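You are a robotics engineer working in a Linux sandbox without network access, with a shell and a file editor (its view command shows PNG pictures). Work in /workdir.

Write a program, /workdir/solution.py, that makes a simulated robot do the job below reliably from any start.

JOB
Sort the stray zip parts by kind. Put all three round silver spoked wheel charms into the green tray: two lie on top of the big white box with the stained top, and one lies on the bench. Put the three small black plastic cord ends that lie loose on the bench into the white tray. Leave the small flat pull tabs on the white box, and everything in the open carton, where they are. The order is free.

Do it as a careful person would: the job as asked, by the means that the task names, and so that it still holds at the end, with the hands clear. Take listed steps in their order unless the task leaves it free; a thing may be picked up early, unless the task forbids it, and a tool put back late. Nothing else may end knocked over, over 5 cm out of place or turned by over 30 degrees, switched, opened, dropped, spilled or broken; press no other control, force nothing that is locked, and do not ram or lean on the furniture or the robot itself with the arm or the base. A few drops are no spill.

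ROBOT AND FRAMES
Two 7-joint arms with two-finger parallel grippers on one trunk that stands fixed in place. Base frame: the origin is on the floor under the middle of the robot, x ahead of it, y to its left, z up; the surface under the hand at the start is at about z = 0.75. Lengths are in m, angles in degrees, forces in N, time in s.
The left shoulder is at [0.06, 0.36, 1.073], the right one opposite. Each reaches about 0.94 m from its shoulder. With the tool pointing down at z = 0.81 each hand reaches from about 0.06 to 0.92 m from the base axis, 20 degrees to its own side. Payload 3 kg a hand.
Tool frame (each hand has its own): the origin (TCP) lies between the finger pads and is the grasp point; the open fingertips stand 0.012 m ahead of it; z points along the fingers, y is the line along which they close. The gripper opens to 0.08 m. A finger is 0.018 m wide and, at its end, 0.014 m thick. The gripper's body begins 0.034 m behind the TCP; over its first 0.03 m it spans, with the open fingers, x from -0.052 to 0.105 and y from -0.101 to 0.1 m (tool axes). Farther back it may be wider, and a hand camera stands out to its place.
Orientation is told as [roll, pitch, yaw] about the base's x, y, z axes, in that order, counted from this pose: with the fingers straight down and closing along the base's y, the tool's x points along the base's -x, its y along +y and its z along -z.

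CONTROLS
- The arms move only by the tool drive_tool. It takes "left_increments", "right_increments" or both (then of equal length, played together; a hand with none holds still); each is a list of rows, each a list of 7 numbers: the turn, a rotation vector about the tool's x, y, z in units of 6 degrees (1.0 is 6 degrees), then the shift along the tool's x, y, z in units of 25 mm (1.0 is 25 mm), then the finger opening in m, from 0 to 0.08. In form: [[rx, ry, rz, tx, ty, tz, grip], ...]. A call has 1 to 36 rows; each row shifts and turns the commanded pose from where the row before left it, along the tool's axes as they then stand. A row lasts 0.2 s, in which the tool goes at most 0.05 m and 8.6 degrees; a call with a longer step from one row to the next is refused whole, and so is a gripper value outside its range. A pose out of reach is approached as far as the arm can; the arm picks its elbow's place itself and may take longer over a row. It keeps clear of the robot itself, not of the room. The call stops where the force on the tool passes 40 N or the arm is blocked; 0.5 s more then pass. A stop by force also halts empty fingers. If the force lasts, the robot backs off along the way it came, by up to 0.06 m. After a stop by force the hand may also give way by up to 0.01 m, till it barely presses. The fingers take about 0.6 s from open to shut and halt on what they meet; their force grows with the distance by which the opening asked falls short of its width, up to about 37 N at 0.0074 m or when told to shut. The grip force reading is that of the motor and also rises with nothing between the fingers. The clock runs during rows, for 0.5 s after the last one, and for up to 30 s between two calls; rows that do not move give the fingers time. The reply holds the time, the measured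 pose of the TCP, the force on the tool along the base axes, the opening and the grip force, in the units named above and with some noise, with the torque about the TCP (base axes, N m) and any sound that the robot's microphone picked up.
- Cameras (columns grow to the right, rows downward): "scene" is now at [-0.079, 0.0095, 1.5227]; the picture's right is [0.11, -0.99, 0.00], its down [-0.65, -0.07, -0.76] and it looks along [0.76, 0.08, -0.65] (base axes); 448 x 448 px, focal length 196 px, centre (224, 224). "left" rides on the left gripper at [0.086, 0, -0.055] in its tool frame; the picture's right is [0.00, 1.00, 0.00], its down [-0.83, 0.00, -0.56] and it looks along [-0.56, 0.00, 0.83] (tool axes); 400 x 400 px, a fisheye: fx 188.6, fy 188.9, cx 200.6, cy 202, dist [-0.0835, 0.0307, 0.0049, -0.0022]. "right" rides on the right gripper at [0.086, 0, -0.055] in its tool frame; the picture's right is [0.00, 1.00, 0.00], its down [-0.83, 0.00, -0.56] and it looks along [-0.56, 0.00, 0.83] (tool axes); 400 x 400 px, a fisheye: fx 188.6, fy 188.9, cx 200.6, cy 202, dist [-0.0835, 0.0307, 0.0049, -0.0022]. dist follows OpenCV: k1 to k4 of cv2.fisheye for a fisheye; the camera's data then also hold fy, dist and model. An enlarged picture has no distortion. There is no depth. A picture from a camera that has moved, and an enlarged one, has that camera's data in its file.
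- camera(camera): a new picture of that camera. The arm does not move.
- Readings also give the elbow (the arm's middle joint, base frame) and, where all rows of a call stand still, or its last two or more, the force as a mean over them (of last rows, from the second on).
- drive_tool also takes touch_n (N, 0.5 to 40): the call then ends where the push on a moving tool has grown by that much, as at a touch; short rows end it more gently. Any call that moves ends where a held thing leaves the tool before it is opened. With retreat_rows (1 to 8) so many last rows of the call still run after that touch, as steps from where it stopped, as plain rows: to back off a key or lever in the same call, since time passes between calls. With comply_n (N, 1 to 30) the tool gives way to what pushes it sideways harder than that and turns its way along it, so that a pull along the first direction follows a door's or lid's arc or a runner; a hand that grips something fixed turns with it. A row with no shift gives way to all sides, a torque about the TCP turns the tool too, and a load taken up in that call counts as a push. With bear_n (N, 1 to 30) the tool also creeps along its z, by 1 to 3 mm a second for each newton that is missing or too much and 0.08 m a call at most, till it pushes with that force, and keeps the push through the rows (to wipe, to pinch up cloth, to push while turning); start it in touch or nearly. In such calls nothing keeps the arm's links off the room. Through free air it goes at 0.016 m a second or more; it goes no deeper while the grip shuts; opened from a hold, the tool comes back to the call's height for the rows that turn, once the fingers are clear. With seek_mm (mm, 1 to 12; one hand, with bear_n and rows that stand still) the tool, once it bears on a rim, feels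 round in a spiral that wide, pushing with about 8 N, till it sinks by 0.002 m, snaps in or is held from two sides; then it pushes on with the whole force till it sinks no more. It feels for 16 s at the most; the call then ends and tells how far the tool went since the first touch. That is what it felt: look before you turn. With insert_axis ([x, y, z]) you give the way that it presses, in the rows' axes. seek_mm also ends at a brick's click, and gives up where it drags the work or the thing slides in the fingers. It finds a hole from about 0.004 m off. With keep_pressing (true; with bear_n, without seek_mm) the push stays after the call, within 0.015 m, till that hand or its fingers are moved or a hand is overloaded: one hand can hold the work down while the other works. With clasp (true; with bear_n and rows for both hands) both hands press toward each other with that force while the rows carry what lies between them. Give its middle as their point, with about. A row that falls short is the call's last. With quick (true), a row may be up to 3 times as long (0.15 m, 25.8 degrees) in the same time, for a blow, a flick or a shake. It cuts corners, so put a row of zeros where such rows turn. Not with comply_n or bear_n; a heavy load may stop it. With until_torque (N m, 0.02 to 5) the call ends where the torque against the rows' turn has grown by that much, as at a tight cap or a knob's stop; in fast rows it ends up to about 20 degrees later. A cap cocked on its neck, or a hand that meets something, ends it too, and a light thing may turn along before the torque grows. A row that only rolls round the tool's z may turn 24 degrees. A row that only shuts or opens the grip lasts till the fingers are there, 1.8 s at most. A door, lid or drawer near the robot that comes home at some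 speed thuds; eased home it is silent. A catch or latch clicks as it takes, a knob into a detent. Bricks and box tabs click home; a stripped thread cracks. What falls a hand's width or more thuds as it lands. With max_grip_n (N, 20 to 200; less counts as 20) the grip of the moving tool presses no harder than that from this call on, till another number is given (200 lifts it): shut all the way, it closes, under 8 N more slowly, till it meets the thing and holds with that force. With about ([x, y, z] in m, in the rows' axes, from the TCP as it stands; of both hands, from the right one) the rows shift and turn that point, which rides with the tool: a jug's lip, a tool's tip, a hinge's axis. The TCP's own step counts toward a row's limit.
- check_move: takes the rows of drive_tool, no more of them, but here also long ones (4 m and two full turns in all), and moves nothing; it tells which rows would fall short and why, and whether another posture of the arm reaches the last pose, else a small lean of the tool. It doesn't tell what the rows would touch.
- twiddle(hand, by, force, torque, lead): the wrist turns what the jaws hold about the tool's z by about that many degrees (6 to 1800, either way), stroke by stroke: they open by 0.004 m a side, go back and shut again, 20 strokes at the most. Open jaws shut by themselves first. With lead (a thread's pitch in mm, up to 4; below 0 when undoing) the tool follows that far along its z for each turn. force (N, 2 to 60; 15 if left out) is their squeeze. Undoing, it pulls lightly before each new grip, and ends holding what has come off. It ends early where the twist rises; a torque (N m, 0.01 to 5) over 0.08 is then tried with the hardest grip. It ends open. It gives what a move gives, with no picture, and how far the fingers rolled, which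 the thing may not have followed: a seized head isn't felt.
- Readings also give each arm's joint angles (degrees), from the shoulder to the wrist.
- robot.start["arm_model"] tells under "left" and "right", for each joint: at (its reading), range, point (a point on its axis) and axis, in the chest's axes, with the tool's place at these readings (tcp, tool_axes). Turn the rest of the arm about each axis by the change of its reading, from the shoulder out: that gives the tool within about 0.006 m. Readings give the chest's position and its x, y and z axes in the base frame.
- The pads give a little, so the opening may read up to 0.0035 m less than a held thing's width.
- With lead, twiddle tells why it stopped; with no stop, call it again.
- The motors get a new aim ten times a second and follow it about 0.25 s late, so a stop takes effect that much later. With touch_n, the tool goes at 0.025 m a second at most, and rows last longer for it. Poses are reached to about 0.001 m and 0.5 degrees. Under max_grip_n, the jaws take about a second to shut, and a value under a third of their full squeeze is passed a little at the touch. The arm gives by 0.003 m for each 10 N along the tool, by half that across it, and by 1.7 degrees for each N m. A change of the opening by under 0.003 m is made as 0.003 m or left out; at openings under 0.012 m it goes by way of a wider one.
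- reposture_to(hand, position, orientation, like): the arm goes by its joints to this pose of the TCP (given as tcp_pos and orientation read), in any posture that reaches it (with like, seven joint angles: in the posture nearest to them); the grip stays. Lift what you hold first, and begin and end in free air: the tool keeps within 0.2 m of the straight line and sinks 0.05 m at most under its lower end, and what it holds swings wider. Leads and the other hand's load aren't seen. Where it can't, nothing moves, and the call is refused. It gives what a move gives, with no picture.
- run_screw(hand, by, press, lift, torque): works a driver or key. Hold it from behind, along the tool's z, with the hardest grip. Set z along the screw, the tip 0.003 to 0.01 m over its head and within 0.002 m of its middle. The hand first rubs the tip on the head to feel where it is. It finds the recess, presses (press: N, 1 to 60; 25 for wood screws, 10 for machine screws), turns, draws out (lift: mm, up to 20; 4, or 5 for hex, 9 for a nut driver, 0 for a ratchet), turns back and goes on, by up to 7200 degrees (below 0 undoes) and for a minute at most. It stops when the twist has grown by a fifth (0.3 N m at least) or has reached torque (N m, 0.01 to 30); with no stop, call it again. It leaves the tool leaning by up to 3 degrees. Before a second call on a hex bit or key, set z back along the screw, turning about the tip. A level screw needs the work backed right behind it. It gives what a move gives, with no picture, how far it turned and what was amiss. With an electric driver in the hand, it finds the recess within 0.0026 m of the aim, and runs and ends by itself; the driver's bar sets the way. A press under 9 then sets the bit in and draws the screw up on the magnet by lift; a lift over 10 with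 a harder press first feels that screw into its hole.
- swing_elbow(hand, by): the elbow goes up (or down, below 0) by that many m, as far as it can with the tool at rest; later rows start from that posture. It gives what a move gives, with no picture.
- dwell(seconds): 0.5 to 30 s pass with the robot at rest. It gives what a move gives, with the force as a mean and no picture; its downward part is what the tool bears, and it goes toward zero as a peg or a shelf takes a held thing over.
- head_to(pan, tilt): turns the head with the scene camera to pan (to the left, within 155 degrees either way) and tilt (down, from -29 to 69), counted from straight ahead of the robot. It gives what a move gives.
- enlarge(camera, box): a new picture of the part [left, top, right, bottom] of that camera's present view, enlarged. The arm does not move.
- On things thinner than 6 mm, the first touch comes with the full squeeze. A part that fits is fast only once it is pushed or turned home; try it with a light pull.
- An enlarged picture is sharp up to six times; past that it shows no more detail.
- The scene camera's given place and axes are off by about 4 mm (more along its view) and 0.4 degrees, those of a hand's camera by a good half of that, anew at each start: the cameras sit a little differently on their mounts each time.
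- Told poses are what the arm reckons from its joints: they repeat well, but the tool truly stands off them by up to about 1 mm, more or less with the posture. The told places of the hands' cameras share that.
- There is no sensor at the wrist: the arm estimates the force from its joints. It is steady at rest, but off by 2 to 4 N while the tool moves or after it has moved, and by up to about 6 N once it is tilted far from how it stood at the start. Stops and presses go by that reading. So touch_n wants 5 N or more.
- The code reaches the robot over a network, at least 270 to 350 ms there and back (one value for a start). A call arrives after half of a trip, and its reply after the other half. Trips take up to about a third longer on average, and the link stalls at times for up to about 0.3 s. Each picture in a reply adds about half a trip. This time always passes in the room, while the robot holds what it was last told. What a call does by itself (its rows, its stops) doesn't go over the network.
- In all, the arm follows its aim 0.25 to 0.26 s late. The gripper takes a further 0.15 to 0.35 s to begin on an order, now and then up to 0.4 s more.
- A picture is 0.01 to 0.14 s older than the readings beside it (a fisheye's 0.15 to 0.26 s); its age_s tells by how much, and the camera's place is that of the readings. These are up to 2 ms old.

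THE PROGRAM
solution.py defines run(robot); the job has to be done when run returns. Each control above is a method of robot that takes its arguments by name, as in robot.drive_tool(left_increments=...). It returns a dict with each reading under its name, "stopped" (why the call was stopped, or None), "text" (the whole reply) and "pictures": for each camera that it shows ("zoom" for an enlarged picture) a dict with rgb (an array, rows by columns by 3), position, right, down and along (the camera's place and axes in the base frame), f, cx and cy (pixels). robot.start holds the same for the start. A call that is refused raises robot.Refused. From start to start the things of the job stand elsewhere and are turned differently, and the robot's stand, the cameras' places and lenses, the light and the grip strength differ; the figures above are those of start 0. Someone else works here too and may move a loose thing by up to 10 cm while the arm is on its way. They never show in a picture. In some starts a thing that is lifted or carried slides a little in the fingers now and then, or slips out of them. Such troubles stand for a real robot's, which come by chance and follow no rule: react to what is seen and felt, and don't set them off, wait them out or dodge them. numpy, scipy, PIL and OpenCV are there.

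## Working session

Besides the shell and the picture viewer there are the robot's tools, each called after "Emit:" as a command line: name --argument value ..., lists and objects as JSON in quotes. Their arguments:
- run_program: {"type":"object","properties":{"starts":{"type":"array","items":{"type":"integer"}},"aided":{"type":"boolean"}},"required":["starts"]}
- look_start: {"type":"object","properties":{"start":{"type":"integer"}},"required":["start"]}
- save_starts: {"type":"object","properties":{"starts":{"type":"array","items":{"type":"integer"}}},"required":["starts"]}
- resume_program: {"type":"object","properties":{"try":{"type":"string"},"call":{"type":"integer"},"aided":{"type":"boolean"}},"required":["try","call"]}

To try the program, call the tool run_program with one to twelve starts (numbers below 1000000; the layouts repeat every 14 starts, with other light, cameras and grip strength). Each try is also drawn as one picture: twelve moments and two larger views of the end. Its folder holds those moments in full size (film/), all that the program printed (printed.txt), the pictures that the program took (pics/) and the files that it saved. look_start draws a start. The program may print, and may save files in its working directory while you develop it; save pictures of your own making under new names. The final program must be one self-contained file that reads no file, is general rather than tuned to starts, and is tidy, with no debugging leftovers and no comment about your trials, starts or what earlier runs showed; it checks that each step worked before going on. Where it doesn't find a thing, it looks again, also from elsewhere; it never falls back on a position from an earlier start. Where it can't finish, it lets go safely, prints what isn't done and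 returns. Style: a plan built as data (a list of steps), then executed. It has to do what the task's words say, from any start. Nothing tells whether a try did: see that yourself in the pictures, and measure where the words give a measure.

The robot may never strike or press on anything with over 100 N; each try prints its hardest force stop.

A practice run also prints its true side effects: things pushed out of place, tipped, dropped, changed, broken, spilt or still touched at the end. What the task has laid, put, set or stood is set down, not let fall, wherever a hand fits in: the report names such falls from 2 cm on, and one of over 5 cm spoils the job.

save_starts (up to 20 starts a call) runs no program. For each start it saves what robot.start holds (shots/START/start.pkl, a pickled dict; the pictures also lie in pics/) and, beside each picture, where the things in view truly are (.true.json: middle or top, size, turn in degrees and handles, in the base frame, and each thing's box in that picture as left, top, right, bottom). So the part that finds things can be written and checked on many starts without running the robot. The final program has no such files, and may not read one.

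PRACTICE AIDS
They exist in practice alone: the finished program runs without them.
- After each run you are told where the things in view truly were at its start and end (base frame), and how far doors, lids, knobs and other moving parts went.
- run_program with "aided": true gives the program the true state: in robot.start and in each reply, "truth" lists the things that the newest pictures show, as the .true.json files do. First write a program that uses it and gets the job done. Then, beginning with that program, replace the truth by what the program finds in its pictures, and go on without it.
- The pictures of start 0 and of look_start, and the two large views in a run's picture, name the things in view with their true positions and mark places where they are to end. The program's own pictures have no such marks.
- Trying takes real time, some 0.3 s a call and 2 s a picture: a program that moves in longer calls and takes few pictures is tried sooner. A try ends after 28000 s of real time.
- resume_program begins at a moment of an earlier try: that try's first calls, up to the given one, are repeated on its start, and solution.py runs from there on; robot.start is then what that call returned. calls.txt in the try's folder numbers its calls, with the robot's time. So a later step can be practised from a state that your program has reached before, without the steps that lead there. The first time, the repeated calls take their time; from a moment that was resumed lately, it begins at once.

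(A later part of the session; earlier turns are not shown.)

```bash
cd /workdir && ls && wc -l src/*.py && cat src/a_things.py src/b_see.py
```

```text
build.sh
dev_plan.py
dev_see.py
geo.py
lib0.py
main.py
pics
runs
search.py
search2.py
shim.py
shots
solution.py
src
start0
truth.py
  104 src/a_things.py
  222 src/b_see.py
   77 src/c_scene.py
  249 src/d_plan.py
  339 src/e_job.py
  991 total
"""Sorts stray zip parts: wheel charms into the green tray, cord ends into the white tray.

The head camera surveys the bench, a plan is built from what it shows, and every step of the plan
looks again with the hand's camera before it acts. A step that goes wrong leads to a new survey and
a new plan. Lengths are in m and angles in degrees, in the base frame.
"""
from dataclasses import dataclass, field

import cv2
import numpy as np
from scipy import ndimage
from scipy.spatial.transform import Rotation

# ---------------------------------------------------------------------------------------- things

CHARM, CORD_END, TAB = "wheel charm", "cord end", "pull tab"
GREEN_TRAY, WHITE_TRAY, BOX, CARTON, BUMP = "green tray", "white tray", "white box", "carton", "bump"

GOALS = {CHARM: GREEN_TRAY, CORD_END: WHITE_TRAY}
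PARTS_OF_A_KIND = 3

SHAPES = {  # length, width, height, corner radius
    CHARM: (0.033, 0.033, 0.004, 0.0165),
    CORD_END: (0.021, 0.009, 0.009, 0.003),
    TAB: (0.028, 0.011, 0.002, 0.002),
    GREEN_TRAY: (0.115, 0.090, 0.026, 0.012),
    WHITE_TRAY: (0.115, 0.090, 0.026, 0.012),
    BOX: (0.239, 0.302, 0.090, 0.002),
    CARTON: (0.340, 0.280, 0.143, 0.002),
    BUMP: (0.012, 0.012, 0.010, 0.006),
}
TRAYS = (GREEN_TRAY, WHITE_TRAY)
TRAY_WALL, TRAY_FLOOR = 0.003, 0.004
BENCH = 0.75
BOX_TOP = BENCH + SHAPES[BOX][2]


class Trouble(Exception):
    """A step did not work out; the bench has to be looked at anew."""


def heading(angle):
    """Unit vectors in the plane for angles in degrees."""
    angle = np.radians(angle)
    return np.stack([np.cos(angle), np.sin(angle)], axis=-1)


def bearing(vector):
    """Angles in degrees of vectors in the plane."""
    return np.degrees(np.arctan2(vector[..., 1], vector[..., 0]))


def length(vector):
    return np.linalg.norm(vector, axis=-1)


def wrap(angle, period=360):
    return (angle + period / 2) % period - period / 2


def grid(*axes):
    """All combinations of the axes' values, as one flat array for each axis."""
    return [values.ravel() for values in np.meshgrid(*axes, indexing="ij")]


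@dataclass(eq=False)
class Thing:
    """An upright prism with rounded corners that stands at height `foot`."""
    kind: str
    xy: np.ndarray
    yaw: float = 0.0
    foot: float = BENCH
    score: float = 1.0

    @property
    def top(self):
        return self.foot + SHAPES[self.kind][2]

    @property
    def axes(self):
        return heading(np.array([self.yaw, self.yaw + 90]))

    def outline_distance(self, xy):
        """Distance of points from the outline as seen from above, negative inside."""
        long, wide, _, corner = SHAPES[self.kind]
        along, across = np.moveaxis(np.abs((xy - self.xy) @ self.axes.T), -1, 0)
        return corner_distance(along - long / 2 + corner, across - wide / 2 + corner) - corner

    def distance(self, points):
        """Distance of points from the solid, which for a tray is its wall."""
        beside = self.outline_distance(points[..., :2])
        if self.kind in TRAYS:
            beside = np.abs(beside + TRAY_WALL / 2) - TRAY_WALL / 2
        return corner_distance(beside, points[..., 2] - self.top)

    def contains(self, xy):
        return bool(self.outline_distance(xy) < 0)


def corner_distance(a, b):
    """Signed distance from the quarter plane a < 0, b < 0."""
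    return np.hypot(np.maximum(a, 0), np.maximum(b, 0)) + np.minimum(np.maximum(a, b), 0)


# ---------------------------------------------------------------------------------------- seeing

MATCH_NEEDED = {CHARM: 0.45, CORD_END: 0.5, TAB: 0.45, GREEN_TRAY: 0.55, WHITE_TRAY: 0.55, BOX: 0.5}
CAMERA_ON_HAND = np.array([0.086, 0.0, -0.055])
FINGERTIP = 0.012  # how far the fingertips stand ahead of the TCP


def project(picture, points):
    """Pixel columns and rows of points, and whether the picture shows them."""
    ray = points - picture["position"]
    x, y, z = (ray @ picture[axis] for axis in ("right", "down", "along"))
    if picture.get("model") == "fisheye":
        off_axis = np.hypot(x, y) + 1e-9
        angle = np.arctan2(off_axis, z)
        scale = angle * np.polyval([*picture["dist"][::-1], 1], angle ** 2) / off_axis
        shown = angle < np.radians(60)
    else:
        scale = 1 / np.maximum(z, 1e-3)
        shown = z > 0
    col = picture["cx"] + picture["f"] * x * scale - 0.5
    row = picture["cy"] + picture.get("fy", picture["f"]) * y * scale - 0.5
    rows, cols = picture["rgb"].shape[:2]
    shown &= (col > 2) & (col < cols - 3) & (row > 2) & (row < rows - 3)
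    if "hand" in picture:
        shown &= ~behind_hand(ray, *picture["hand"])
    return col, row, shown


def behind_hand(ray, tool_axes, opening, holding):
    """Whether the gripper, or a part in it, blocks these rays of its own camera."""
    x, y, z = np.moveaxis(ray @ tool_axes, -1, 0)
    to_fingers = (CAMERA_ON_HAND[0] + 0.012) / np.maximum(-x, 1e-6)
    ahead, aside = CAMERA_ON_HAND[2] + z * to_fingers, np.abs(y) * to_fingers
    fingers = (ahead < FINGERTIP + 0.006) & (aside < 0.65 * opening + 0.035)
    part = holding & (ahead < FINGERTIP + 0.035) & (aside < 0.65 * opening + 0.006)
    return fingers | part | (ahead < -0.015)


class TopView:
    """Pictures redrawn as from straight above, true to scale for things at height z."""

    def __init__(self, pictures, area, z, cell=0.001):
        self.low, self.cell = np.asarray(area[0], float), cell
        x, y = np.meshgrid(*(np.arange(low, high, cell) for low, high in zip(*area)))
        self.xy = np.dstack([x, y])
        points = np.dstack([x, y, np.full_like(x, z)])
        self.rgb = np.zeros(points.shape, np.float32)
        self.shown = np.zeros(x.shape, bool)
        for picture in pictures:
            col, row, shown = project(picture, points)
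            blur = 0.4 * cell * picture["f"] / length(points.mean((0, 1)) - picture["position"])
            rgb = cv2.GaussianBlur(picture["rgb"].astype(np.float32), (0, 0), max(blur, 0.3))
            drawn = cv2.remap(rgb, col.astype(np.float32), row.astype(np.float32), cv2.INTER_CUBIC,
                              borderMode=cv2.BORDER_REPLICATE)
            self.rgb[~self.shown] = drawn[~self.shown].clip(0, 255)
            self.shown |= shown

    def offsets(self, radius):
        """The cells' places in a square filter kernel of that radius."""
        steps = np.arange(-int(radius / self.cell) - 1, int(radius / self.cell) + 2) * self.cell
        return np.dstack(np.meshgrid(steps, steps))

    def colour(self):
        """The colours as shares of the colour of the brighter surfaces in view, which are white."""
        seen = self.rgb[self.shown] if self.shown.any() else self.rgb.reshape(-1, 3)
        level = seen.sum(-1)
        return self.rgb / (np.median(seen[level >= np.median(level)], axis=0) + 1)

    def edges(self):
        """Edges as complex numbers: twice their normal's angle, and a size that saturates at 1."""
        smooth = cv2.GaussianBlur(np.log(self.rgb + 20), (0, 0), 0.8)
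        down, right = np.gradient(smooth, axis=(0, 1))
        slope = ((right + 1j * down) ** 2).mean(-1)
        inside = ndimage.binary_erosion(self.shown, iterations=2)
        noise = np.median(np.abs(slope[inside])) if inside.any() else 1
        slope = ndimage.gaussian_filter(slope * inside, 0.8)
        return slope / (np.abs(slope) + 4 * noise + 1e-4)

    def outline_match(self, edges, kind, yaw):
        """For every cell, how well the edges agree with the outline of such a thing lying there."""
        offsets = self.offsets(np.hypot(*SHAPES[kind][:2]) / 2 + 3 * self.cell)
        inset = TRAY_WALL / 2 if kind in TRAYS else 0
        distance = Thing(kind, np.zeros(2), yaw).outline_distance(offsets) + inset
        down, right = np.gradient(distance)
        weight = np.exp(-0.5 * (distance / self.cell) ** 2)
        weight /= weight.sum()
        normal = np.exp(2j * np.arctan2(down, right))
        match = correlate(edges.real, weight * normal.real) + correlate(edges.imag, weight * normal.imag)
        return match if self.shown.all() else match / np.maximum(correlate(self.shown, weight), 0.6)

    def peaks(self, score, least, apart):
        """Cells (row, column) of the score's peaks, the highest first."""
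        tops = (score > least) & (score == ndimage.maximum_filter(score, int(2 * apart / self.cell) + 1))
        return sorted(zip(*np.nonzero(tops)), key=lambda cell: -score[cell])


def correlate(image, kernel):
    return cv2.filter2D(image.astype(np.float32), -1, kernel.astype(np.float32),
                        borderType=cv2.BORDER_CONSTANT)


def around(xy, radius):
    return xy - radius, xy + radius


def surface_match(view, kind):
    """For every cell, how much of what lies round it has the colour of such a tray or box."""
    red, green, blue = np.moveaxis(view.colour(), -1, 0)
    if kind == GREEN_TRAY:
        coloured = green > 1.2 * np.maximum(red, blue)
    else:
        coloured = (np.minimum(red, green) > 0.45) & (green < 1.2 * red)
    disc = length(view.offsets(0.45 * min(SHAPES[kind][:2]))) < 0.45 * min(SHAPES[kind][:2])
    return correlate(coloured & view.shown, disc) / np.maximum(correlate(view.shown, disc), 0.3 * disc.sum())


def best_outline(pictures, kind, area, yaws, cell, allowed):
    """The place and turn at which a box's top fits best, or a tray's rim and foot."""
    view = TopView(pictures, area, BENCH + SHAPES[kind][2], cell)
    edges = view.edges()
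    if kind in TRAYS:
        edges = 0.7 * edges + 0.3 * TopView(pictures, area, BENCH, cell).edges()
    possible = allowed(view.xy) * np.clip(surface_match(view, kind) / 0.6, 0, 1)
    best = Thing(kind, view.xy[0, 0], score=0.0)
    for yaw in yaws:
        score = possible * view.outline_match(edges, kind, yaw)
        place = np.unravel_index(score.argmax(), score.shape)
        if score[place] > best.score:
            best = Thing(kind, view.xy[place], float(yaw), BENCH, float(score[place]))
    return best


def refit(pictures, thing, leeway):
    """A tray or box, fitted finely close to where it is believed to be."""
    area = around(thing.xy, np.hypot(*SHAPES[thing.kind][:2]) / 2 + leeway + 0.01)
    cell, turns = (0.001, np.arange(-4, 5)) if thing.kind in TRAYS else (0.0015, np.arange(-2, 2.1, 0.5))
    return best_outline(pictures, thing.kind, area, thing.yaw + turns, cell,
                        lambda xy: length(xy - thing.xy) < leeway)


def find_container(pictures, kind, area, others=()):
    """The tray or box of that kind in the area, clear of the other things, or None."""
    def free(xy):
        gaps = [other.outline_distance(xy) > 0.03 for other in others]
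        return np.all(gaps, axis=0) if gaps else np.ones(xy.shape[:2], bool)

    cell, step = (0.0025, 6) if kind in TRAYS else (0.005, 3)
    rough = best_outline(pictures, kind, area, np.arange(-90, 90, step), cell, free)
    found = refit(pictures, rough, 0.008)
    return found if found.score > MATCH_NEEDED[kind] else None


def find_carton(pictures, box):
    """The blue carton, which stands against a side of the box, or None."""
    view = TopView(pictures, around(box.xy, 0.45), BENCH, 0.003)
    red, _, blue = np.moveaxis(view.colour(), -1, 0)
    labels, count = ndimage.label(ndimage.binary_opening(view.shown & (blue > 1.35 * red + 0.03), iterations=2))
    if count == 0:
        return None
    front = view.xy[labels == 1 + np.bincount(labels.ravel())[1:].argmax()]
    along, across = ((front - box.xy) @ box.axes.T).T
    place = [np.percentile(along, 1) - 0.01 + SHAPES[CARTON][0] / 2,
             np.sign(np.median(across)) * (SHAPES[BOX][1] + SHAPES[CARTON][1]) / 2]
    return Thing(CARTON, box.xy + place @ box.axes, box.yaw)


def find_charms(pictures, area, foot):
    """Wheels: a round rim about eight spokes."""
    view = TopView(pictures, area, foot + SHAPES[CHARM][2])
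    offsets = view.offsets(0.014)
    ring = np.exp(-0.5 * ((length(offsets) - 0.0085) / 0.002) ** 2)
    ring /= ring.sum()
    grey = np.log(view.rgb.mean(-1) + 20)
    detail = grey - cv2.GaussianBlur(grey, (0, 0), 3)
    wave = ring * np.exp(8j * np.radians(bearing(offsets)))
    spokes = np.hypot(correlate(detail, wave.real), correlate(detail, wave.imag))
    spokes /= np.sqrt(np.maximum(correlate(detail ** 2, ring), 0) / 2 + 1e-4)
    rim = ndimage.maximum_filter(view.outline_match(view.edges(), CHARM, 0), 3)
    score = np.sqrt(spokes * np.maximum(rim, 0)) * (correlate(view.shown, ring) > 0.9)
    found = []
    for cell in view.peaks(score, MATCH_NEEDED[CHARM], 0.014):
        near = (length(view.xy - view.xy[cell]) < 0.0035) * np.maximum(spokes - 0.6 * spokes[cell], 0)
        found.append(Thing(CHARM, np.tensordot(near, view.xy, 2) / near.sum(), 0.0, foot, float(score[cell])))
    return found


def find_cord_ends(pictures, area, foot):
    """Small black oblongs, wider than the joints of the tiles, with a lighter surface round them."""
    view = TopView(pictures, area, foot + SHAPES[CORD_END][2] / 2)
    colour = cv2.GaussianBlur(view.colour().astype(np.float32), (0, 0), 0.8)
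    level = colour.max(-1)
    ground = cv2.medianBlur((level * 128).clip(0, 255).astype(np.uint8), 41) / 128
    dark = (level < 0.55 * ground) & (level - colour.min(-1) < 0.06 + 0.2 * level)
    dark = ndimage.binary_opening(ndimage.binary_fill_holes(dark), length(view.offsets(0.003)) < 0.0032)
    labels, _ = ndimage.label(dark)
    found = []
    for label, cells in enumerate(ndimage.find_objects(labels), 1):
        cells = tuple(slice(max(part.start - 10, 0), part.stop + 10) for part in cells)
        blob = labels[cells] == label
        away = ndimage.distance_transform_edt(~blob) * view.cell
        border = (away > 0.003) & (away < 0.008)
        if blob.sum() * view.cell ** 2 < 7e-5 or not view.shown[cells][away < 0.003].all():
            continue
        xy = view.xy[cells][blob]
        spread, axes = np.linalg.eigh(np.cov(xy.T))
        wide, long = np.sqrt(13 * spread)
        darkness = 1 - np.median(level[cells][blob]) / (np.percentile(level[cells][border], 30) + 1e-6)
        if 0.006 < wide < 0.018 and 0.014 < long < 0.03 and darkness > MATCH_NEEDED[CORD_END]:
            found.append(Thing(CORD_END, xy.mean(0), float(bearing(axes[:, 1])), foot, float(darkness)))
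    return sorted(found, key=lambda thing: -thing.score)


def find_tabs(pictures, area):
    """Flat oblongs on top of the box."""
    view = TopView(pictures, area, BOX_TOP + SHAPES[TAB][2])
    edges, yaws = view.edges(), np.arange(0, 180, 10)
    scores = np.array([view.outline_match(edges, TAB, yaw) for yaw in yaws])
    score, turn = scores.max(0), scores.argmax(0)
    return [Thing(TAB, view.xy[cell], float(yaws[turn[cell]]), BOX_TOP, float(score[cell]))
            for cell in view.peaks(score, MATCH_NEEDED[TAB], 0.009)]
```

```bash
cd /workdir && cat src/c_scene.py src/d_plan.py
```

```text
@dataclass
class Scene:
    """Where the things are believed to be."""
    box: Thing
    carton: Thing
    trays: dict
    parts: list = field(default_factory=list)
    tabs: list = field(default_factory=list)
    bumps: list = field(default_factory=list)

    def things(self, without=()):
        every = [self.box, self.carton, *self.trays.values(), *self.parts, *self.tabs, *self.bumps]
        return [thing for thing in every if thing not in without]

    def in_its_tray(self, part):
        return part.foot < BOX_TOP and self.trays[GOALS[part.kind]].contains(part.xy)

    def strays(self):
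        return [part for part in self.parts if not self.in_its_tray(part)]

    def count(self, kind):
        return sum(part.kind == kind for part in self.parts)

    def hidden(self, xy, eye):
        """Whether the box or the carton stands on this spot of the bench, or between it and the eye."""
        line = np.linspace([*xy, BENCH + 0.004], eye, 200)
        return any(solid.distance(line).min() < 0.002 for solid in (self.box, self.carton))

    def move_box(self, box):
        """Takes over a better place for the box, and shifts what lies on it or stands against it."""
        for thing in [self.carton, *self.tabs, *(part for part in self.parts if part.foot == BOX_TOP)]:
            thing.xy = box.xy + (thing.xy - self.box.xy) @ self.box.axes.T @ box.axes
            thing.yaw += box.yaw - self.box.yaw
        self.box = box

    def find_on_box(self, pictures):
        """The charms on the box; the tabs beside them are noted."""
        area = around(self.box.xy, 0.18)
        charms = [charm for charm in find_charms(pictures, area, BOX_TOP) if self.box.contains(charm.xy)]
        tabs = [tab for tab in find_tabs(pictures, area) if self.box.outline_distance(tab.xy) < -0.01]
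        tabs += [old for old in self.tabs if all(length(old.xy - tab.xy) > 0.01 for tab in tabs)]
        self.tabs = [tab for tab in tabs if all(length(tab.xy - charm.xy) > 0.021 for charm in charms)]
        return charms

    def find_on_bench(self, pictures, area):
        """The charms and cord ends on the bench and in the trays."""
        eye = pictures[0]["position"]
        charms = find_charms(pictures, area, BENCH)
        cord_ends = [cord_end for cord_end in find_cord_ends(pictures, area, BENCH)
                     if all(length(cord_end.xy - charm.xy) > 0.014 for charm in charms)]
        parts = [part for part in charms + cord_ends if not self.hidden(part.xy, eye)]
        for part in parts:
            if any(tray.contains(part.xy) for tray in self.trays.values()):
                part.xy = part.xy + (eye[:2] - part.xy) * TRAY_FLOOR / (eye[2] - part.top)
                part.foot += TRAY_FLOOR
        return parts

    def follow(self, found):
        """Matches found parts with known ones, adds the new ones, and returns the parts seen."""
        seen = []
        for reach in (0.025, 0.13):
            pairs = [(length(new.xy - old.xy), i, old) for i, new in enumerate(found) for old in self.parts
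                     if new.kind == old.kind and (new.foot == BOX_TOP) == (old.foot == BOX_TOP)]
            taken = set()
            for gap, i, old in sorted(pairs, key=lambda pair: pair[0]):
                if gap < reach and i not in taken and old not in seen:
                    old.xy, old.yaw, old.foot = found[i].xy, found[i].yaw, found[i].foot
                    seen.append(old)
                    taken.add(i)
            found = [new for i, new in enumerate(found) if i not in taken]
        for new in sorted(found, key=lambda part: -part.score):
            if self.count(new.kind) < PARTS_OF_A_KIND:
                self.parts.append(new)
                seen.append(new)
        return seen


# ---------------------------------------------------------------------------------------- poses
# A pose is [x, y, z, yaw, tilt]. The jaws always close along a level line, square to the heading
# `yaw`. The fingers lean toward that heading by `tilt`; the hand's camera rides on the other side.

SIDES = {"left": 1, "right": -1}
SHOULDERS = {hand: np.array([0.06, 0.36 * side, 1.073]) for hand, side in SIDES.items()}
UPPER_ARM, FOREARM, FOREARM_KINK = 0.3266, 0.3928, 12.1
WRIST_BEHIND, WRIST_ASIDE, WRIST_RADIUS = 0.2068, 0.088, 0.056
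STRETCH = UPPER_ARM + FOREARM - 0.003
WRIST_TURNS = np.arange(-192, 97, 6)  # what the last joint may do, within its range
WRIST_BEND_LEAST = -22
FINGER_HALF_WIDTH, FINGER_THICKNESS, WIDEST = 0.009, 0.014, 0.08
MOST_TILT = 40
UP = np.array([0, 0, 1.0, 0, 0])

HAND_POINTS = np.array(
    [[x, y, z] for x in (-0.02, 0.02) for y in np.linspace(-0.098, 0.098, 15) for z in (-0.037, -0.09)]
    + [[x, y, z] for x in (0.067, 0.086, 0.105) for y in (-0.02, 0, 0.02) for z in (-0.036, -0.075)])


def tool_axes(poses):
    """Matrices whose columns are the tool's x, y and z."""
    (cos, sin), (upright, lean) = (np.moveaxis(heading(poses[..., i]), -1, 0) for i in (3, 4))
    rows = [[-upright * cos, -sin, lean * cos], [-upright * sin, cos, lean * sin], [-lean, 0 * cos, -upright]]
    return np.moveaxis(np.array(rows), (0, 1), (-2, -1))


def placed(poses, points):
    """Points of the tool frame in the base frame, for each pose."""
    return poses[..., None, :3] + points @ np.swapaxes(tool_axes(poses), -1, -2)


def backed_off(pose, distance):
    return pose - distance * np.r_[tool_axes(pose)[:, 2], 0, 0]


def finger_points(opening):
    """Points on both fingers, which thicken toward the hand."""
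    x, outward, back, side = grid([-1, 0, 1], [0, 0.5, 1], [0, 0.009, 0.021, 0.032, 0.044], [-1, 1])
    y = side * (opening / 2 + outward * (FINGER_THICKNESS + 0.25 * back))
    return np.column_stack([x * FINGER_HALF_WIDTH, y, FINGERTIP - back])


def arm_shape(hand, poses):
    """The distance from shoulder to wrist, the wrist's bend, and centres of balls that cover the wrist."""
    along = tool_axes(poses)[..., 2]
    last_joint = poses[..., :3] - WRIST_BEHIND * along
    aside = np.cross(along, np.cross(SHOULDERS[hand] - last_joint, along))
    aside /= length(aside)[..., None]
    wrist = last_joint + WRIST_ASIDE * aside
    stretch = length(SHOULDERS[hand] - wrist)
    back = (SHOULDERS[hand] - wrist) / stretch[..., None]
    at_wrist = np.arccos(np.clip((stretch ** 2 + FOREARM ** 2 - UPPER_ARM ** 2) / (2 * stretch * FOREARM), -1, 1))
    outward = -(along[..., :2] * back[..., :2]).sum(-1) / length(back[..., :2])
    bend = 90 - FOREARM_KINK - np.degrees(np.arcsin(back[..., 2]) + at_wrist + np.arcsin(outward))
    balls = [wrist + sideways * np.cross(along, aside) + up_arm * back
             for sideways in (-0.06, 0, 0.06) for up_arm in (0, 0.08)]
    return stretch, bend, np.stack([*balls, last_joint, last_joint + 0.07 * along], axis=-2)


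def in_reach(hand, poses):
    stretch, bend, _ = arm_shape(hand, poses)
    return (stretch < STRETCH) & (bend > WRIST_BEND_LEAST)


def clearance(points, things):
    """For each set of points, its least distance from the things, as far as that is under 0.1 m."""
    gap = np.full(points.shape[:-2], 0.1)
    if points.size:
        low, high = points.reshape(-1, 3).min(0), points.reshape(-1, 3).max(0)
        for thing in things:
            if thing.top > low[2] - 0.1 and thing.outline_distance((low + high)[:2] / 2) < length(high - low) / 2 + 0.1:
                gap = np.minimum(gap, thing.distance(points).min(-1))
    return gap


def body_clearance(hand, poses, scene):
    """The least distance of the gripper's body, its camera and the wrist from the things and the bench."""
    points = placed(poses, HAND_POINTS)
    return np.min([clearance(points, scene.things()), points[..., 2].min(-1) - BENCH,
                   clearance(arm_shape(hand, poses)[2], [scene.box, scene.carton]) - WRIST_RADIUS], axis=0)


def shortfall(gap, wanted):
    """0 where the gap is as wide as wanted, 1 where it is nil, and rising steeply in an overlap."""
    return np.maximum(1 - gap / wanted, 0) ** 2


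def wrist_yaws(hand, xy):
    """The yaws that the wrist can take at this place."""
    return bearing(xy - SHOULDERS[hand][:2]) + SIDES[hand] * WRIST_TURNS


def standing_on(xy, z, yaws, tilts, ahead=0.0, aside=0.0):
    """Poses with the fingertips' lowest edge at height z, and the spot xy `ahead` of and `aside` from its middle."""
    upright, lean = heading(np.abs(tilts)).T
    forward = np.where(tilts < 0, -1, 1) * (FINGERTIP * lean - FINGER_HALF_WIDTH * upright + ahead)
    at = xy - forward[:, None] * heading(yaws) - (aside + 0 * yaws)[:, None] * heading(yaws + 90)
    return np.column_stack([at, z + FINGERTIP * upright + FINGER_HALF_WIDTH * lean, yaws, tilts])


@dataclass
class Move:
    """A pose at which to work, with the jaws' opening and the cost of working there."""
    pose: np.ndarray
    opening: float
    cost: float
    shift: np.ndarray = None


@dataclass
class Load:
    """A part between the fingers, with its outline in the tool frame."""
    part: Thing
    points: np.ndarray
    tilt: float
    width: float


def load_of(part, pose, width):
    long, wide = SHAPES[part.kind][:2]
    outline = part.xy + heading(np.arange(0, 360, 30)) * [long / 2, wide / 2] @ part.axes
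    points = np.array([[*xy, z] for xy in outline for z in (part.foot, part.top)])
    return Load(part, (points - pose[:3]) @ tool_axes(pose), pose[4], width)


def cheapest(poses, costs, opening):
    """The cheapest of the poses as a Move, or None if all costs are infinite."""
    if not np.isfinite(costs).any():
        return None
    return Move(poses[costs.argmin()], opening, float(costs.min()))


def best_of(moves):
    return min((move for move in moves if move), key=lambda move: move.cost, default=None)


def plan_grasp(scene, hand, part, yaw_now):
    """The best pose from which this hand can pinch the part where it lies, or None."""
    long, wide, height, _ = SHAPES[part.kind]
    yaws, tilts = grid(wrist_yaws(hand, part.xy), np.arange(-MOST_TILT, MOST_TILT + 1, 2))
    slope = np.tan(np.radians(np.abs(tilts))) + 1e-6
    pad_middle = (np.minimum(height / 2 / slope, 2 * FINGER_HALF_WIDTH) - height / 2 * slope) / 2
    poses = standing_on(part.xy, part.foot, yaws, tilts, pad_middle)
    askew = np.abs(wrap(yaws - part.yaw, 180))
    if part.kind == CHARM:
        ways = [(long + 0.016, 0 * askew), (long + 0.009, 0 * askew + 3)]
    else:
        ways = [(wide + 0.018, (askew / 10) ** 2), (wide + 0.011, (askew / 10) ** 2 + 3),
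                (long + 0.012, ((90 - askew) / 5) ** 2 + 12)]
    others = scene.things(without=[part, scene.box] if part.foot == BOX_TOP else [part])
    moves = []
    for opening, costs in ways:
        usable = in_reach(hand, poses) & (costs < 16)
        tried = poses[usable]
        body = body_clearance(hand, tried, scene)
        fingers = clearance(placed(tried, finger_points(opening)), others)
        costs = (costs[usable] + np.abs(tried[:, 4]) / 8 + np.abs(tried[:, 3] - yaw_now) / 200
                 + 10 * shortfall(body, 0.025) + 10 * shortfall(fingers, 0.01))
        moves.append(cheapest(tried, np.where((body > 0.01) & (fingers > -0.002), costs, np.inf), opening))
    return best_of(moves)


def plan_slide(scene, hand, charm, yaw_now):
    """A way to press one fingertip on a charm on the box and slide it to where it is easier to pinch."""
    others = scene.things(without=[charm, scene.box])

    def awkwardness(xy):
        far = length(xy - SHOULDERS[hand][:2]) - 0.86
        return np.maximum(far, 0) + np.maximum(0.125 - scene.carton.outline_distance(xy), 0)

    ways, spans = grid(np.arange(0, 360, 5), np.arange(0.02, 0.085, 0.01))
    shifts = spans[:, None] * heading(ways)
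    tracks = charm.xy + shifts[:, None] * np.linspace(0, 1, 13)[1:, None]
    gaps = np.min([thing.outline_distance(tracks).min(1) for thing in others], axis=0) - SHAPES[CHARM][0] / 2
    gains = awkwardness(charm.xy) - awkwardness(tracks[:, -1]) - 0.1 * spans - 0.04 * shortfall(gaps, 0.008)
    gains[scene.box.outline_distance(tracks[:, -1]) > -0.018] = 0

    yaws, tilts, fingers = grid(wrist_yaws(hand, charm.xy), np.arange(-50, 51, 2), [-1, 1])
    inward = SHOULDERS[hand][:2] - charm.xy
    starts = standing_on(charm.xy + 0.005 * inward / length(inward), charm.top, yaws, tilts,
                         aside=fingers * (WIDEST + FINGER_THICKNESS) / 2)
    starts = starts[in_reach(hand, starts) & (np.abs(tilts) >= 10)]
    for i in np.argsort(-gains)[:40]:
        if gains[i] < 0.004:
            break
        along = starts[:, None] + np.linspace(0, 1, 4)[:, None] * np.r_[shifts[i], 0, 0, 0]
        along = along[in_reach(hand, along).all(1)]
        body = body_clearance(hand, along, scene).min(1)
        tips = clearance(placed(along, finger_points(WIDEST)), others).min(1)
        costs = np.abs(along[:, 0, 4]) / 8 + np.abs(along[:, 0, 3] - yaw_now) / 200 + 10 * shortfall(body, 0.025)
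        move = cheapest(along[:, 0], np.where((body > 0.007) & (tips > 0.001), costs, np.inf), WIDEST)
        if move:
            move.shift = shifts[i]
            return move
    return None


def plan_release(scene, hand, load, tray, yaw_now):
    """The best pose at which to let go of the load in the tray or, without a tray, on free bench."""
    if tray:
        along, across = grid([-0.03, -0.015, 0, 0.015, 0.03], [-0.018, -0.009, 0, 0.009, 0.018])
        spots, floor = tray.xy + np.column_stack([along, across]) @ tray.axes, BENCH + TRAY_FLOOR
        spot_costs = np.abs(across) / 0.018 - 2 * np.abs(along) / 0.03
        yaws = wrist_yaws(hand, tray.xy)
        yaws = np.unique(np.round(yaws - wrap(yaws - tray.yaw, 15), 3))[1:-1]
    else:
        spots, floor = np.column_stack(grid(np.arange(0.44, 0.63, 0.06), np.arange(-0.12, 0.13, 0.06))), BENCH
        spot_costs = np.array([np.inf if any(tray.outline_distance(spot) < 0.04 for tray in scene.trays.values())
                               else length(spot - spots.mean(0)) / 0.05 for spot in spots])
        yaws = wrist_yaws(hand, spots.mean(0))[3:-3:3]
    spot, yaws, tilts = grid(np.arange(len(spots)), yaws, np.arange(-36, 37, 6))
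    poses = np.column_stack([np.zeros((len(spot), 3)), yaws, tilts])
    held, fingers = placed(poses, load.points), placed(poses, finger_points(load.width))
    poses[:, :2] = spots[spot] - held.mean(1)[:, :2]
    poses[:, 2] = floor - np.minimum(held[..., 2].min(1), fingers[..., 2].min(1))
    usable = in_reach(hand, poses) & (np.abs(tilts - load.tilt) <= 45)
    poses, spot = poses[usable], spot[usable]
    held = placed(poses, load.points)
    low = np.concatenate([held, placed(poses, finger_points(load.width))], axis=1)
    parts = [part for part in scene.parts if part is not load.part]
    walls = clearance(low, scene.things(without=scene.parts))
    body = body_clearance(hand, poses, scene)
    costs = (spot_costs[spot] + np.abs(poses[:, 4] - load.tilt) / 15 + np.abs(poses[:, 3] - yaw_now) / 100
             + np.maximum(-arm_shape(hand, poses)[1], 0) / 6 + 10 * shortfall(body, 0.02) + 10 * shortfall(walls, 0.009)
             + 4 * shortfall(clearance(low, parts), 0.004 if load.part.kind == CHARM else 0.015))
    return cheapest(poses, np.where((body > 0.008) & (walls > 0.004), costs, np.inf), load.width + 0.007)


def plan_route(scene, hand, start, goal, opening, load):
    """Poses from start to goal that keep over everything; a load is carried no higher than need be."""
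    count = int(max(length((goal - start)[:3]) / 0.03, length((goal - start)[3:]) / 7.5)) + 2
    route = np.linspace(start, goal, count)
    points = finger_points(opening)
    if load:
        route[:, 2] = min(start[2], goal[2])
        points = np.vstack([points, load.points])
    lifts = np.arange(0, 0.26, 0.01)
    tried = route[:, None] + lifts[:, None] * UP
    gap = np.minimum(body_clearance(hand, tried, scene),
                     clearance(placed(tried, points), scene.things(without=[load.part] if load else [])))
    needed = route[:, 2] + np.where(gap < 0.022, lifts + 0.01, 0).max(1)
    needed[[0, -1]] = np.maximum(needed[[0, -1]], [start[2], goal[2]])
    steps = np.arange(count)
    ramped = needed - 0.025 * np.maximum(np.abs(steps[:, None] - steps) - 1, 0)
    route[:, 2] = np.maximum(ramped.max(1), route[:, 2]) if load else np.where(needed > route[:, 2], needed, route[:, 2])
    return [*route, goal]
```

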